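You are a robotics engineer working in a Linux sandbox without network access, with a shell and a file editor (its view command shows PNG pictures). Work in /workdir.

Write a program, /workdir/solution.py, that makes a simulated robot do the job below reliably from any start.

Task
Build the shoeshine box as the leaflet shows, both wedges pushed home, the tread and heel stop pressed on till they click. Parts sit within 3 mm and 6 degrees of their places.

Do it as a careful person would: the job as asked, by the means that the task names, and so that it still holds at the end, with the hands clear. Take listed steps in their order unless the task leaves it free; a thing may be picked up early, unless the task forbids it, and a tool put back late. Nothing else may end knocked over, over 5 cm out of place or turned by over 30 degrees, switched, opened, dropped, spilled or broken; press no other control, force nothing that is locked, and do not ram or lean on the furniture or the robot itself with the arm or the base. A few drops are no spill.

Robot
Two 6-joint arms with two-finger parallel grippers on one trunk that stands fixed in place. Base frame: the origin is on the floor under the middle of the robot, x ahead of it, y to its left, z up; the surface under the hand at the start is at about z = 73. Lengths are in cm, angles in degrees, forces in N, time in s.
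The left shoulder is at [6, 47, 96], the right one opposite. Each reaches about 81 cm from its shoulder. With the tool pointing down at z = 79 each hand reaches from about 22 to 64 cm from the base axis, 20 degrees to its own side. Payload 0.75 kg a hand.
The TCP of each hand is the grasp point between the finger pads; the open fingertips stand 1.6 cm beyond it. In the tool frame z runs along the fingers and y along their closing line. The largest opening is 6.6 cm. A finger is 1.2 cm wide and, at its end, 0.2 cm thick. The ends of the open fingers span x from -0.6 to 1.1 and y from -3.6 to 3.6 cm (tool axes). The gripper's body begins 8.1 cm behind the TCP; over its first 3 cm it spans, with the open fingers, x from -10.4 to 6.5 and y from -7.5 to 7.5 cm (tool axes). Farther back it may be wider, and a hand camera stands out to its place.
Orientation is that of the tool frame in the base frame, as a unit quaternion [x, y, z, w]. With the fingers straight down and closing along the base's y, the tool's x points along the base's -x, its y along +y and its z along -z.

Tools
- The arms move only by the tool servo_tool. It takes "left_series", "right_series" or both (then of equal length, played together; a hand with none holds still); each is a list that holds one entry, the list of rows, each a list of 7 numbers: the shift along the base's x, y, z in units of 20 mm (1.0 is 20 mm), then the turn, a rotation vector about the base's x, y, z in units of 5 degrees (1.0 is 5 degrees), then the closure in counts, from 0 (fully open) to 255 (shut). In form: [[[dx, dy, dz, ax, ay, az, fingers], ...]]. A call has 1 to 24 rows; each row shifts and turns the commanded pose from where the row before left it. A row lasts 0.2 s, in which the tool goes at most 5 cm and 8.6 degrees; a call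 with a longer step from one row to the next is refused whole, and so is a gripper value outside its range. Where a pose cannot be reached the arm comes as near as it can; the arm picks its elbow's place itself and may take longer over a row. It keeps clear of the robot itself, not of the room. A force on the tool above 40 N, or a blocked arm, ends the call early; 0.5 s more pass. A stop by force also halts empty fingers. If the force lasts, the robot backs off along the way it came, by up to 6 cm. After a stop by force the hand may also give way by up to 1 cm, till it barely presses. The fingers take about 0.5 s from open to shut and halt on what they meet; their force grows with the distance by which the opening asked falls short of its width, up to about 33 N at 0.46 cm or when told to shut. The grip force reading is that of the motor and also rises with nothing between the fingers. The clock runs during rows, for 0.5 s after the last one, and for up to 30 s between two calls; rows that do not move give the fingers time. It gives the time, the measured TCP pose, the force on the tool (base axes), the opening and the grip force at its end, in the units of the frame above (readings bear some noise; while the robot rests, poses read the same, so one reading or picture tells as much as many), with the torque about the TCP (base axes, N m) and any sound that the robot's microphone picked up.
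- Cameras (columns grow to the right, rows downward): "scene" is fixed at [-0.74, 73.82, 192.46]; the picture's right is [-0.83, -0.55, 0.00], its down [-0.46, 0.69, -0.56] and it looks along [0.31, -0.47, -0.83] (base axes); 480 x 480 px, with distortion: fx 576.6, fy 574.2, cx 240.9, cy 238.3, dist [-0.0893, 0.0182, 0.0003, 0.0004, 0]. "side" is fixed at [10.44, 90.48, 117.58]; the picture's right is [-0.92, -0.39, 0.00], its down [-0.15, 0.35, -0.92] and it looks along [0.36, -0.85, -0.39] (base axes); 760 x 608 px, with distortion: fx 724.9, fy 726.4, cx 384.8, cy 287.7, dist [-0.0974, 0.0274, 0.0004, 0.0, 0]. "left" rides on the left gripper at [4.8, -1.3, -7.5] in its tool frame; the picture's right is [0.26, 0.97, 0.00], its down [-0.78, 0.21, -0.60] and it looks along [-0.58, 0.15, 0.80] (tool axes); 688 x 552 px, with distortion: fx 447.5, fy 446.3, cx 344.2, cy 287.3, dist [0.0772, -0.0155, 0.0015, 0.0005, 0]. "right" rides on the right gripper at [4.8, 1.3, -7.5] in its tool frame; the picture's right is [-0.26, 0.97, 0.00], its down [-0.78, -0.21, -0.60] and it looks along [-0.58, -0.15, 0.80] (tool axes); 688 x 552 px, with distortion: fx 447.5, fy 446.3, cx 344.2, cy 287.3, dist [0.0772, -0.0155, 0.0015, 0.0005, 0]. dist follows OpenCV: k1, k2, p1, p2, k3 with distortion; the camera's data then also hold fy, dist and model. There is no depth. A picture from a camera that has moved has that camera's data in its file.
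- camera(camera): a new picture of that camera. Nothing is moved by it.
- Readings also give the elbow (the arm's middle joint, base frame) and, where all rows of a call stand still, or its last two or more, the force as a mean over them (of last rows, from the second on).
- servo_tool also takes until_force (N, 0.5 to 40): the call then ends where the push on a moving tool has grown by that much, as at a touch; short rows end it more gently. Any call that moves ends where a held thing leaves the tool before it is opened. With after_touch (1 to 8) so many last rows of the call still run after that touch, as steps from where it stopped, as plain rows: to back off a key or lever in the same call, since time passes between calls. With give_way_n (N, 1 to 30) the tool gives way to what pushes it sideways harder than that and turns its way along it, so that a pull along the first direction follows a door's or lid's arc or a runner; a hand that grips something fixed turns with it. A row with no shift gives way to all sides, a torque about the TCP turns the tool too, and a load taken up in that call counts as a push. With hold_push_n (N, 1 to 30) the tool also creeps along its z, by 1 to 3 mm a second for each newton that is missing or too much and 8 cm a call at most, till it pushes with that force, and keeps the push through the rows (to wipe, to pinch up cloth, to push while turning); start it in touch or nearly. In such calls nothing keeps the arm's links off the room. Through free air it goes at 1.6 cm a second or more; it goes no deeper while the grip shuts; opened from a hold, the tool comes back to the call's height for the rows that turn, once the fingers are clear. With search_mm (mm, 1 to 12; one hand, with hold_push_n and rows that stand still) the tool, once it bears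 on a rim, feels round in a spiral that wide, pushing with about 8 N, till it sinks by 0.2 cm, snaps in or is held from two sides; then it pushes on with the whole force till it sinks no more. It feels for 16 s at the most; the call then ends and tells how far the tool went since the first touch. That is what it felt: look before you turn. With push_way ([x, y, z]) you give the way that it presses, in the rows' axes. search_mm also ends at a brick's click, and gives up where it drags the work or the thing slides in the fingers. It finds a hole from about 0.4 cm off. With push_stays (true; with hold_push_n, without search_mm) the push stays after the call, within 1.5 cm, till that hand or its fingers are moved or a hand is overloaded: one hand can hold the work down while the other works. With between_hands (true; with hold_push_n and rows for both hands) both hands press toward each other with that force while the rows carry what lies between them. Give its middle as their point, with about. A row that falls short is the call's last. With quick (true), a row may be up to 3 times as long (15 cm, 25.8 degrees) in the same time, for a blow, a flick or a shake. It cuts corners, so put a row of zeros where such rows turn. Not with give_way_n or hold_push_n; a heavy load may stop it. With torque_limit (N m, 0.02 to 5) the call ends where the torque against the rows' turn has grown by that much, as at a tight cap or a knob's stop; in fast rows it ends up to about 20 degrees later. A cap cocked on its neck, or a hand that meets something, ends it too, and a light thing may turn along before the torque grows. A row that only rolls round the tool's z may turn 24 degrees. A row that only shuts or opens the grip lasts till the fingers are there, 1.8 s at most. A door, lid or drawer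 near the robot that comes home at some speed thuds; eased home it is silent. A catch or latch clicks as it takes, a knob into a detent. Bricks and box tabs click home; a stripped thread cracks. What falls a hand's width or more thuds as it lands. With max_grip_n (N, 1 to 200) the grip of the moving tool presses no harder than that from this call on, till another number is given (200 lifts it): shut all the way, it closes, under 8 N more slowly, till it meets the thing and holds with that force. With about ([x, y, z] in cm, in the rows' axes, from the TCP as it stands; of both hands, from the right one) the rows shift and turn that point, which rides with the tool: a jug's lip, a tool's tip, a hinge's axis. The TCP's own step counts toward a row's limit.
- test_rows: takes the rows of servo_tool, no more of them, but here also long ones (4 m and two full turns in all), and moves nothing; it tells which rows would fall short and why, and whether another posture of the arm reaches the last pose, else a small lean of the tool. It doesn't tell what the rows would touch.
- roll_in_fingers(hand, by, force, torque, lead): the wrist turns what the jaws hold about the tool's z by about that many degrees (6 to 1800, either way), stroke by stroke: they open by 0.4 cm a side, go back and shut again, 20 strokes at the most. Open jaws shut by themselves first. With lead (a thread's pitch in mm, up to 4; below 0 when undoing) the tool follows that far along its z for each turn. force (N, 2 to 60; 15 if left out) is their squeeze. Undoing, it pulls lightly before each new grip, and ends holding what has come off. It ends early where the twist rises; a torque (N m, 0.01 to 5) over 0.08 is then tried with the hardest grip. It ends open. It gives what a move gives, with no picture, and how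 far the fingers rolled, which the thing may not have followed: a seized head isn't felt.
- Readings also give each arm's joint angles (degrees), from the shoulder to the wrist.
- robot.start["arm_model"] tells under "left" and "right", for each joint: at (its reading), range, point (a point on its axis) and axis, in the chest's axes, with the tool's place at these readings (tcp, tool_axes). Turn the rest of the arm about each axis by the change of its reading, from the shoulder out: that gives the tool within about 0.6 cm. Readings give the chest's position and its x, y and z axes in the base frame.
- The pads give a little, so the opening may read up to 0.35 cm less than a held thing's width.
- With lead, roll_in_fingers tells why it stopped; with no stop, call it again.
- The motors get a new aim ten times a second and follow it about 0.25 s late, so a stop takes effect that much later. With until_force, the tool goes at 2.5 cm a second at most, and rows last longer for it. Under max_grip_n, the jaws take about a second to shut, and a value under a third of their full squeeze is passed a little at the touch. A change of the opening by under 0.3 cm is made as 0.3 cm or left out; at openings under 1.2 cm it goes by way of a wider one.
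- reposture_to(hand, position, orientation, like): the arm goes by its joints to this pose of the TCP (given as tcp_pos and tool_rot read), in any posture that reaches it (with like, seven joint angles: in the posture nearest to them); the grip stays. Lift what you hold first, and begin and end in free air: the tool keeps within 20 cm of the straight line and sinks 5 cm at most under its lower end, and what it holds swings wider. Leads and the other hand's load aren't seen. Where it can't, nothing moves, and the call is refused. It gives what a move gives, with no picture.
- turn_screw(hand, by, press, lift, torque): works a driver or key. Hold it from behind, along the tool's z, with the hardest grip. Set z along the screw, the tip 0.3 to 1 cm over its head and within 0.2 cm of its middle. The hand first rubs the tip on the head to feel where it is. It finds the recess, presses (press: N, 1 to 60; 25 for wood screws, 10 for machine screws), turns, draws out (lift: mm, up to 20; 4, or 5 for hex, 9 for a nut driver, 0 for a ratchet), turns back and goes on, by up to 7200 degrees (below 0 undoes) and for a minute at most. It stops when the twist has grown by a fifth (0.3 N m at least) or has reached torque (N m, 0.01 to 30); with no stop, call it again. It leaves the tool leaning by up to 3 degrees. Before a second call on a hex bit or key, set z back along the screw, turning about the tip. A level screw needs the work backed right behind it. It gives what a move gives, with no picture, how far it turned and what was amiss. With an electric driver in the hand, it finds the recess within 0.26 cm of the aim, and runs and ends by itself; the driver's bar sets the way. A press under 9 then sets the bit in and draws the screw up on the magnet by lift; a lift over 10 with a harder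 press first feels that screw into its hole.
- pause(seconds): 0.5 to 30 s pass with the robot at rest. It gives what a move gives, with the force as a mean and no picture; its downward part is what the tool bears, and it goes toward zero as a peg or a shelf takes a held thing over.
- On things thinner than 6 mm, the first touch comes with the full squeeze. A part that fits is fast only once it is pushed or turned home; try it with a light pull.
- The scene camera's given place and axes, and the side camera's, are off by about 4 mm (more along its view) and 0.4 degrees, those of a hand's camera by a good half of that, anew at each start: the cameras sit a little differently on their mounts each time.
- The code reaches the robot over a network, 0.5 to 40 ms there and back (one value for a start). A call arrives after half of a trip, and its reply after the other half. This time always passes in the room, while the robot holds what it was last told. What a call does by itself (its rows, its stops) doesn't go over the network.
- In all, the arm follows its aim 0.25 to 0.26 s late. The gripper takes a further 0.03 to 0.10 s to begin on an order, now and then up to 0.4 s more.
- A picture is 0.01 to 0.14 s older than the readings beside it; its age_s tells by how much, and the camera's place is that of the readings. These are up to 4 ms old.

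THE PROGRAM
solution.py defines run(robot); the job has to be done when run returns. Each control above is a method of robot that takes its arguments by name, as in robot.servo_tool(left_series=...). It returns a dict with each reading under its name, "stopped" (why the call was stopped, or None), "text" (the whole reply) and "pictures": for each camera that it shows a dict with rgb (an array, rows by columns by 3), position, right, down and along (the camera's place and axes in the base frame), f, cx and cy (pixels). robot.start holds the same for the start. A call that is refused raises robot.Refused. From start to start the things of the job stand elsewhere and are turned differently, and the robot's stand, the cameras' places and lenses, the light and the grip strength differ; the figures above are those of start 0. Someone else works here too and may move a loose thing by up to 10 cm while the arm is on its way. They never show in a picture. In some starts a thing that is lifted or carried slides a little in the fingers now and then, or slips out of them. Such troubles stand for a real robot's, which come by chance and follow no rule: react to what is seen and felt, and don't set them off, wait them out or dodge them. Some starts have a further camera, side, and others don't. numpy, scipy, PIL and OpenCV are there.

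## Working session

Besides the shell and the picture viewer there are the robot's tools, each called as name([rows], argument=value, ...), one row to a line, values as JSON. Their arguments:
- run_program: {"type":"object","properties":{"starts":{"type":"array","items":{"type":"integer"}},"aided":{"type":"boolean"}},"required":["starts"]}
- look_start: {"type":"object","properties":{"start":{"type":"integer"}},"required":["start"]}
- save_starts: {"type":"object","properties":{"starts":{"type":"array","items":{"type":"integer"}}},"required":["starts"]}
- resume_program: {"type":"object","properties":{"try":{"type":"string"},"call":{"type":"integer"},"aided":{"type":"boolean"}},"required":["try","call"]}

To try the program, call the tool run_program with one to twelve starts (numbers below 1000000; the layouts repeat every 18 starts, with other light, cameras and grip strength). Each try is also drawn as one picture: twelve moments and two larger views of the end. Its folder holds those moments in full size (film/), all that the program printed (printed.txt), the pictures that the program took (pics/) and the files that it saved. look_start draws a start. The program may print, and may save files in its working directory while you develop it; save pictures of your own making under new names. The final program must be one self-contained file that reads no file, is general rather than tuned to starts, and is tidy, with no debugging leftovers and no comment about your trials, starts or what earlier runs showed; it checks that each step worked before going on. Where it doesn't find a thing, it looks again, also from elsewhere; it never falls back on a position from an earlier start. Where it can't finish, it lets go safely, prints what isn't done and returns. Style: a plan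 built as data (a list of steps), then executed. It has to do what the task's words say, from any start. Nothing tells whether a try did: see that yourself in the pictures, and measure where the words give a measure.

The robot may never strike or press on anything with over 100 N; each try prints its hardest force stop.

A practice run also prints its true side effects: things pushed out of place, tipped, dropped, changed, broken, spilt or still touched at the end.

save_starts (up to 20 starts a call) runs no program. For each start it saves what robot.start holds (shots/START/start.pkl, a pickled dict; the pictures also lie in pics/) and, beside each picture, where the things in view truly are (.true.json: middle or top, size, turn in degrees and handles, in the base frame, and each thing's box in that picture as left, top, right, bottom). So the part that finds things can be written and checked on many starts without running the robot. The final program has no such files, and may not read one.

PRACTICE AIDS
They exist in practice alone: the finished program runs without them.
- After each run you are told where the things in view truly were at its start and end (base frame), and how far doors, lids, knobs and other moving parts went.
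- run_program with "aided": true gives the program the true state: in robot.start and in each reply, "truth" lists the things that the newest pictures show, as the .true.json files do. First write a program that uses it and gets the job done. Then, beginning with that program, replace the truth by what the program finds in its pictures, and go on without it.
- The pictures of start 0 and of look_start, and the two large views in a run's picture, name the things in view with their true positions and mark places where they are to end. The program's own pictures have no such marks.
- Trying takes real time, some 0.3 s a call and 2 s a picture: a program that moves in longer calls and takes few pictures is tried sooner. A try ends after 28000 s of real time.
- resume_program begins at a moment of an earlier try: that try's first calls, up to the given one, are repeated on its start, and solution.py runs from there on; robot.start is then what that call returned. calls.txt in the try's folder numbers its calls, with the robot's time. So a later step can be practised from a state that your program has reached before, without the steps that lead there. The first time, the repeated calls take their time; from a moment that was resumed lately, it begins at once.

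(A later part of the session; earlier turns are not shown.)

View /tmp/a.png

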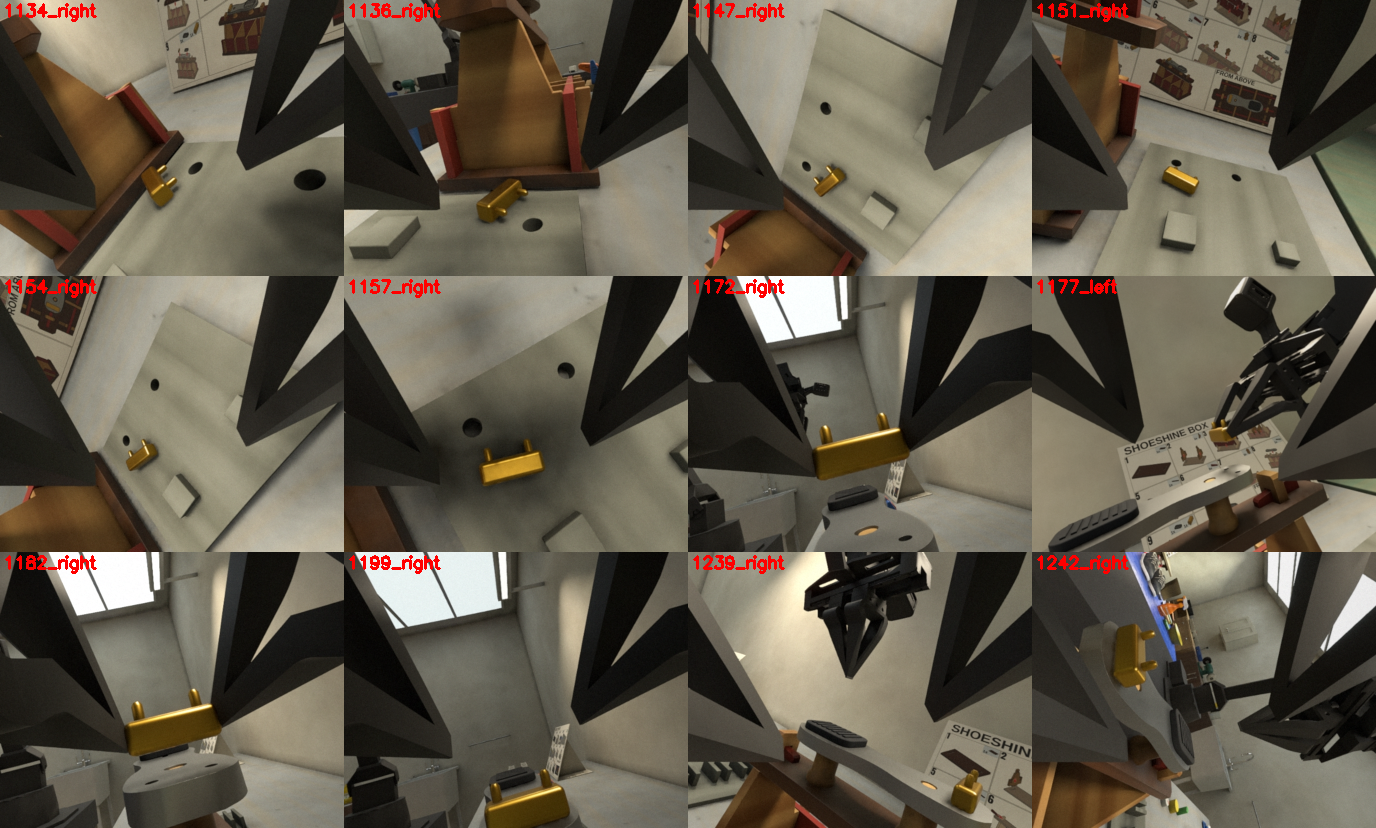

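```bash
cd /workdir && cp -r src dev/src_038 && grep -n "WEDGE_OVER" src/*.py; grep -n "^def tried" -A16 src/25_finding.py; nproc; uptime
for r in runs/033* runs/037_start136 runs/036_start154 runs/038_start166; do a=$(stat -c %Y $r/pics/*.png | sort -n | sed -n '1p;$p' | tr '\n' ' '); echo $r $a $(wc -l < $r/calls.txt) $(ls $r/pics/*.png | wc -l) $(stat -c %Y $r/solution.py $r/film.png); done
cat > /tmp/e3.py <<'E'
exec(open('/tmp/ed.py').read())
sub('25','''    """A wedge looks much the same upside down, so both ways are tried."""
    if things[0].kind is not WEDGE:
        return things
    ways = [[Thing(WEDGE, things[0].pose @ flip)] for flip in (frame(), WEDGE_OVER)]
''','''    """A wedge looks much the same turned over, and so does a heel stop on its side. So both ways are tried."""
    kind, pose = things[0].kind, things[0].pose
    if not (kind is WEDGE or kind is HEEL and abs(pose[2, 2]) < 0.6):
        return things
    ways = [[Thing(kind, pose @ flip)] for flip in (frame(), WEDGE_OVER if kind is WEDGE else HEEL_OVER)]
''')
E
python /tmp/e3.py && sed -i '/^WEDGE_OVER/a HEEL_OVER = frame(turn(X, 180), (0, 0, 1.4))' src/*.py && grep -n "HEEL_OVER" src/*.py
cat > /tmp/t10.py <<'E'
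exec(open('/workdir/dev/clean.py').read())
run='038_start166'
shop=surveyed(run); cal=shop.rig.calibration; heel=shop.scene.of(HEEL)[0]; others=[t for t in shop.scene.things if t.kind is TRAY]
print('survey',heel.middle,heel.pose[:3,2])
for ns in ((1132,1134,1136),(1147,1151,1154)):
    V=[view_of(run,n,cal) for n in ns]
    f=find(V,shop.table,lying_ways(HEEL),others,True,[heel]); h=f[0]; print(ns,'found',h.middle,h.pose[:3,2])
    for flip in (frame(),HEEL_OVER):
        w=[Thing(HEEL,h.pose@flip)]; b=tried(V,w,others,0.1,0.3,True); r=right_way_up(V,[Thing(HEEL,h.pose@flip)],others)
        print('  belief',round(float(b),2),w[0].pose[:3,2],'->',r[0].pose[:3,2])
    heel=h
E
timeout 150 python /tmp/t10.py 2>&1 | grep -v "found [a-z]" | tail -20
```

```text
src/10_parts.py:150:WEDGE_OVER = at(8.0) @ frame(turn(Y, 8.14) @ turn(X, 180)) @ at(-8.0)
src/25_finding.py:317:    ways = [[Thing(WEDGE, things[0].pose @ flip)] for flip in (frame(), WEDGE_OVER)]
208:def tried(views, things, known, lift, tilt, free):
209-    """Fits a guess to the edges in the views, and says how believable it is then."""
210-    shaped = [thing for thing in things if thing.kind.colour]
211-    views, before = [copy.copy(view) for view in nearest_views(views, shaped, known)], shaped[0].pose
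212-    if len(views) < 2:
213-        return 0.0
214-    swing = min(25 / shaped[0].kind.reach, 8)
215-    for scale in (1, 0.4):
216-        group = Group(shaped, lying(0.3, swing, lift, tilt * swing) * scale)
217-        fit(views, [group], known + things, 12, view_spread=0.7, most=70)
218-    for thing in things[len(shaped):]:
219-        thing.pose = shaped[0].pose @ inverse(before) @ thing.pose
220-    shown = np.mean([len(nearest_views(views, [thing], known)) > 1 for thing in shaped])
221-    if not free:
222-        return group.support * shown
223-    sunk = max([np.mean(other.distance(things[0].skin) < -0.15) for other in known], default=0)
224-    return group.support * shown - 0.5 * max(abs(footing(things[0], known)) - 0.15, 0) - sunk
2
 11:52:12 up 22:43,  0 users,  load average: 0.04, 0.12, 0.69
runs/033_start126 0 0 1442 91 1798182627 0
runs/037_start136 0 0 335 96 1798193611 0
runs/036_start154 0 0 1193 319 1798190448 0
runs/038_start166 0 0 1187 321 1798194840 0
src/10_parts.py:151:HEEL_OVER = frame(turn(X, 180), (0, 0, 1.4))
src/25_finding.py:318:    ways = [[Thing(kind, pose @ flip)] for flip in (frame(), WEDGE_OVER if kind is WEDGE else HEEL_OVER)]
```

```bash
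cd /workdir && cat > /tmp/t11.py <<'E'
exec(open('/workdir/dev/clean.py').read())
run='038_start166'; t0=time.time()
cal={h:Linkage(h) for h in SIDES}; S=[view_of(run,n,cal) for n in numbers(run)[:22]]
cal.update(calibrate_by_texture(S,matched_spots(S))); print('cal',time.time()-t0)
for ns in ((1132,1134,1136),(1147,1151,1154)):
    V=[view_of(run,n,cal) for n in ns]; others=[Thing(TRAY,at(42.0,-23.9,73,-84))]
    tries=[]
    for yaw in (73,253):
        w=[Thing(HEEL,frame(place=(44.4,-15.7,75.1))@at(yaw=yaw+90)@frame(turn(X,90))@frame(place=-HEEL.middle))]
        for mv in scan(V,Group(w,lying(1.5,10,0.8,3)),others+w):
            u=[Thing(HEEL,mv@w[0].pose)]; tries.append((tried(V,u,[],0.1,0.3,False),u))
    h=max(tries,key=lambda p:p[0])[1][0]; print(ns,'best',h.middle,h.pose[:3,2],time.time()-t0)
    others=[Thing(TRAY,at(*h.middle[:2],73+h.middle[2]-75.1,-84))]
    for flip in (frame(),HEEL_OVER):
        w=[Thing(HEEL,h.pose@flip)]; b=tried(V,w,[],0.1,0.3,False); r=right_way_up(V,[Thing(HEEL,h.pose@flip)],others)
        print('  belief',round(float(b),2),w[0].pose[:3,2],'->',r[0].pose[:3,2])
E
cat > /tmp/t12.py <<'E'
exec(open('/workdir/dev/lab.py').read())
exec(open('/workdir/dev/hooks.py').read().split("def note")[0]); exec("def restore"+open('/workdir/dev/hooks.py').read().split("def restore")[1].split("def begin")[0])
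t0=time.time()
for run in sorted(glob.glob('/workdir/runs/034_*'))+sorted(glob.glob('/workdir/runs/032_*')):
    L=open(run+'/out.txt').read().split('\n'); k=[i for i,l in enumerate(L) if 'checkpoint put in the heel stop' in l]
    if not k: continue
    n=int(L[k[0]].split()[0]); shop,_=restore(f'{run}/ck{n}.pkl'); heel=shop.scene.of(HEEL)[0]
    if abs(heel.pose[2,2])>0.6: continue
    log=readlog(run+'/log.pkl'); V=[]; last=None
    for i,(name,kw,r) in enumerate(log):
        if 'left_tcp_pos' in r: last=r
        if i>n and name=='camera' and len(V)<3:
            c=kw['camera']; p=dict(r['pictures'][c]); p['rgb']=cv2.imdecode(p['rgb'],1)[...,::-1].copy(); V.append(View(c,p,{h:(readq(last,h),last[h+'_opening']) for h in SIDES},shop.rig.calibration))
    known=shop.scene.but(heel); b,th=near_hint(V,[heel],known,True)
    print(run[-12:],[round(float(tried(V,[Thing(HEEL,th[0].pose@f)],known,0.1,0.3,True)),2) for f in (frame(),HEEL_OVER)],round(time.time()-t0))
E
(timeout 70 python -u /tmp/t11.py > /tmp/o11 2>&1 &) ; timeout 70 python -u /tmp/t12.py > /tmp/o12 2>&1; sleep 1; tail -12 /tmp/o11; tail -20 /tmp/o12
```

```text
cal 4.00444769859314
(1132, 1134, 1136) best [ 45.69 -15.76  74.82] [-0.17 -0.99  0.03] 5.2387518882751465
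  belief 0.34 [-0.19 -0.98  0.03] -> [-0.2  -0.98  0.02]
  belief 0.27 [ 0.18  0.98 -0.03] -> [-0.2  -0.98  0.02]
(1147, 1151, 1154) best [ 43.76 -14.88  74.43] [-0.08  0.99  0.1 ] 7.039855480194092
  belief 0.29 [-0.09  0.99  0.11] -> [ 0.09 -0.99 -0.11]
  belief 0.29 [ 0.09 -0.99 -0.11] -> [ 0.09 -0.99 -0.11]
   0    hint heel stop 0.63 [ 0.01  0.01 -0.02]
034_start141 [0.7, 0.47] 4
   0    hint heel stop 0.73 [ 0.02 -0.    0.01]
034_start142 [0.72, 0.56] 5
   0    hint heel stop 0.74 [-0.01  0.03 -0.08]
032_start125 [0.75, 0.54] 5
   0    hint heel stop 0.52 [-0.1   0.09 -0.02]
   0    scan heel stop 0.52 [-0.1   0.09 -0.02]
   0    scan heel stop 0.52 [-0.1   0.09 -0.02]
032_start127 [0.53, 0.44] 6
   0    hint heel stop 0.64 [ 0.01 -0.08  0.01]
032_start129 [0.65, 0.55] 7
   0    hint heel stop 0.64 [ 0.06  0.04 -0.05]
032_start130 [0.66, 0.45] 8
   0    hint heel stop 0.57 [ 0.04  0.12 -0.  ]
   0    scan heel stop 0.57 [ 0.04  0.12 -0.  ]
   0    scan heel stop 0.57 [ 0.04  0.12 -0.  ]
032_start132 [0.57, 0.44] 9
   0    hint heel stop 0.71 [ 0.09 -0.11 -0.05]
032_start134 [0.69, 0.64] 9
```

```bash
cd /workdir && for r in runs/03[24]_* runs/027_*; do echo -n "$(grep heard $r/out.txt | grep -o snap | wc -l)/$(grep -c 'checkpoint press on' $r/out.txt) "; done; echo
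python - <<'E'
s=open('/tmp/t11.py').read()
s=s.replace("for yaw in (73,253):","for yaw in range(0,360,30):").replace("lying(1.5,10,0.8,3)),others+w)","lying(2.0,17,0.8,3)),w,2)")
open('/tmp/t11.py','w').write(s)
E
timeout 60 python -u /tmp/t11.py 2>&1 | tail -8
```

```text
2/1 0/0 2/1 2/1 2/1 2/1 2/1 2/1 2/1 2/1 2/1 2/1 2/1 2/1 2/1 2/1 2/1 2/1 2/1 2/1 2/1 2/1 2/1 2/1 2/1 2/1 2/1 
cal 3.5099313259124756
(1132, 1134, 1136) best [ 43.69 -15.83  74.83] [-0.95  0.3   0.03] 8.237372159957886
  belief 0.57 [-0.95  0.3   0.02] -> [-0.95  0.3   0.01]
  belief 0.44 [ 0.95 -0.3  -0.03] -> [-0.95  0.3   0.01]
(1147, 1151, 1154) best [ 43.04 -18.7   74.84] [-0.97  0.24 -0.04] 12.602514505386353
  belief 0.62 [-0.97  0.24 -0.04] -> [-0.97  0.24 -0.05]
  belief 0.5 [ 0.97 -0.24  0.03] -> [-0.97  0.24 -0.05]
```

```bash
cd /workdir && cat > /tmp/e4.py <<'E'
exec(open('/tmp/ed.py').read())
sub('65',"part.home = misfit(shop, part)[:, 2].mean() < (0.2 if rig.snaps >= len(parts) else 0.03)","part.home = rig.snaps >= len(parts) and misfit(shop, part)[:, 2].mean() < 0.2")
E
python /tmp/e4.py && python dev/final.py && cp solution.py dev/final_039.py && diff dev/final_038.py solution.py
prev=; for r in $(ls -d runs/0* | cut -c1-8 | sort -u | tail -24); do d=$(ls -d ${r}_* | head -1); echo $r n=$(ls -d ${r}_* | wc -l) t=$(( ($(stat -c %Y $d/solution.py)-1798100000)/60 )) end=$(( ($(stat -c %Y $d)-1798100000)/60 )) calls=$(wc -l < $d/calls.txt) pics=$(ls $d/pics/*.png | wc -l) $(grep -o 'cpu [0-9]*' $d/out.txt 2>/dev/null| tail -1); done
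```

```text
unused attr missing
157630 bytes 3132 lines; over 120: 0 over 130: 0
324a325
> HEEL_OVER = frame(turn(X, 180), (0, 0, 1.4))
1132,1133c1133,1135
<     """A wedge looks much the same upside down, so both ways are tried."""
<     if things[0].kind is not WEDGE:
---
>     """A wedge looks much the same turned over, and so does a heel stop on its side. So both ways are tried."""
>     kind, pose = things[0].kind, things[0].pose
>     if not (kind is WEDGE or kind is HEEL and abs(pose[2, 2]) < 0.6):
1135c1137
<     ways = [[Thing(WEDGE, things[0].pose @ flip)] for flip in (frame(), WEDGE_OVER)]
---
>     ways = [[Thing(kind, pose @ flip)] for flip in (frame(), WEDGE_OVER if kind is WEDGE else HEEL_OVER)]
3051c3053
<         part.home = misfit(shop, part)[:, 2].mean() < (0.2 if rig.snaps >= len(parts) else 0.03)
---
>         part.home = rig.snaps >= len(parts) and misfit(shop, part)[:, 2].mean() < 0.2
runs/015 n=1 t=485 end=496 calls=507 pics=101 cpu 87
runs/016 n=2 t=499 end=524 calls=1087 pics=301 cpu 317
runs/017 n=1 t=530 end=547 calls=1071 pics=15 cpu 16
runs/018 n=1 t=549 end=560 calls=1449 pics=122 cpu 66
runs/019 n=1 t=561 end=568 calls=1440 pics=9 cpu 4
runs/020 n=9 t=571 end=1084 calls=914 pics=0 cpu 231
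runs/021 n=9 t=662 end=1084 calls=1230 pics=0 cpu 221
runs/022 n=1 t=709 end=716 calls=493 pics=4
runs/023 n=1 t=723 end=724 calls=706 pics=4
runs/024 n=9 t=758 end=1084 calls=1519 pics=0 cpu 378
runs/025 n=9 t=875 end=911 calls=1142 pics=311 cpu 275
runs/026 n=9 t=923 end=1084 calls=1302 pics=0 cpu 503
runs/027 n=9 t=1023 end=1064 calls=1272 pics=345 cpu 410
runs/028 n=9 t=1084 end=1129 calls=1471 pics=409 cpu 526
runs/029 n=9 t=1162 end=1201 calls=1258 pics=339 cpu 343
runs/030 n=9 t=1214 end=1260 calls=1442 pics=384 cpu 420
runs/031 n=9 t=1269 end=1312 calls=1296 pics=338
runs/032 n=9 t=1329 end=1372 calls=1433 pics=399 cpu 503
runs/033 n=1 t=1377 end=1399 calls=1442 pics=91 cpu 76
runs/034 n=9 t=1400 end=1441 calls=1301 pics=358 cpu 440
runs/035 n=9 t=1450 end=1488 calls=1424 pics=382
runs/036 n=9 t=1507 end=1552 calls=802 pics=291
runs/037 n=5 t=1560 end=1578 calls=497 pics=144 cpu 321
runs/038 n=9 t=1580 end=1634 calls=1506 pics=395
ls: cannot access 'runs/020_start18/pics/*.png': No such file or directory
ls: cannot access 'runs/021_start27/pics/*.png': No such file or directory
ls: cannot access 'runs/024_start36/pics/*.png': No such file or directory
ls: cannot access 'runs/026_start63/pics/*.png': No such file or directory
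```

run_program(starts=[166])

```text
start 166: the program ran to its end; ended at 2725 s after 1226 calls; force stops 0; side effects: none; picture: runs/039_start166/film.png
truly, at the start (base frame, cm): box floor middle [49.9, 4.1, 73.8], turned -84.0 degrees; red side board middle [25.6, 39.5, 77.3], turned -86.0 degrees; red side board middle [31.0, 39.9, 77.3], turned -86.0 degrees; divider middle [36.4, 40.2, 77.3], turned -86.0 degrees; divider middle [41.8, 40.5, 77.3], turned -86.0 degrees; end board middle [47.2, 40.9, 83.2], turned -86.0 degrees; end board middle [52.6, 41.2, 83.2], turned -86.0 degrees; bridge board middle [26.4, 4.1, 73.7], turned -89.0 degrees; red wedge middle [35.1, 8.6, 73.8], turned 42.0 degrees; pillar middle [56.6, -14.6, 75.8], turned -64.0 degrees; red wedge middle [44.9, -41.2, 73.8], turned 54.0 degrees; pillar middle [33.2, -38.6, 75.8], turned -66.0 degrees; footrest middle [24.7, -26.3, 73.6], turned -93.0 degrees; brass heel stop middle [44.4, -15.7, 75.1], turned 73.0 degrees; rubber tread middle [44.7, -1.0, 75.5], turned -154.0 degrees; fittings board middle [42.0, -23.9, 74.2], turned -84.0 degrees
truly, at the end (base frame, cm): box floor middle [42.3, 3.2, 73.8], turned -85.0 degrees; red side board middle [36.2, 2.6, 78.2], turned 95.0 degrees; red side board middle [48.5, 3.8, 78.2], turned 95.0 degrees; divider middle [42.0, 6.9, 78.2], turned -175.0 degrees; divider middle [42.7, -0.6, 78.2], turned 5.0 degrees; end board middle [41.3, 14.6, 82.9], turned -175.0 degrees; end board middle [43.4, -8.3, 82.9], turned -175.0 degrees; bridge board middle [42.3, 3.2, 88.9], turned -85.0 degrees; red wedge middle [41.2, 14.9, 90.4], turned 95.0 degrees; pillar middle [41.8, 8.2, 91.3], turned -89.0 degrees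; red wedge middle [43.4, -8.6, 90.4], turned -85.0 degrees; pillar middle [42.7, -1.7, 91.3], turned 90.0 degrees; footrest middle [42.3, 3.3, 93.6], turned 94.0 degrees; brass heel stop middle [42.8, -4.3, 94.5], turned -85.0 degrees; rubber tread middle [41.9, 8.3, 94.2], turned 94.0 degrees; board stand middle [39.2, 40.4, 74.6], turned -86.0 degrees
```

```bash
cd /workdir && cmp solution.py dev/final_039.py && cmp solution.py runs/039_start166/solution.py && echo same; grep -n "open(\|pickle\|note(\|checkpoint\|truth" solution.py | head
```

```text
same
```

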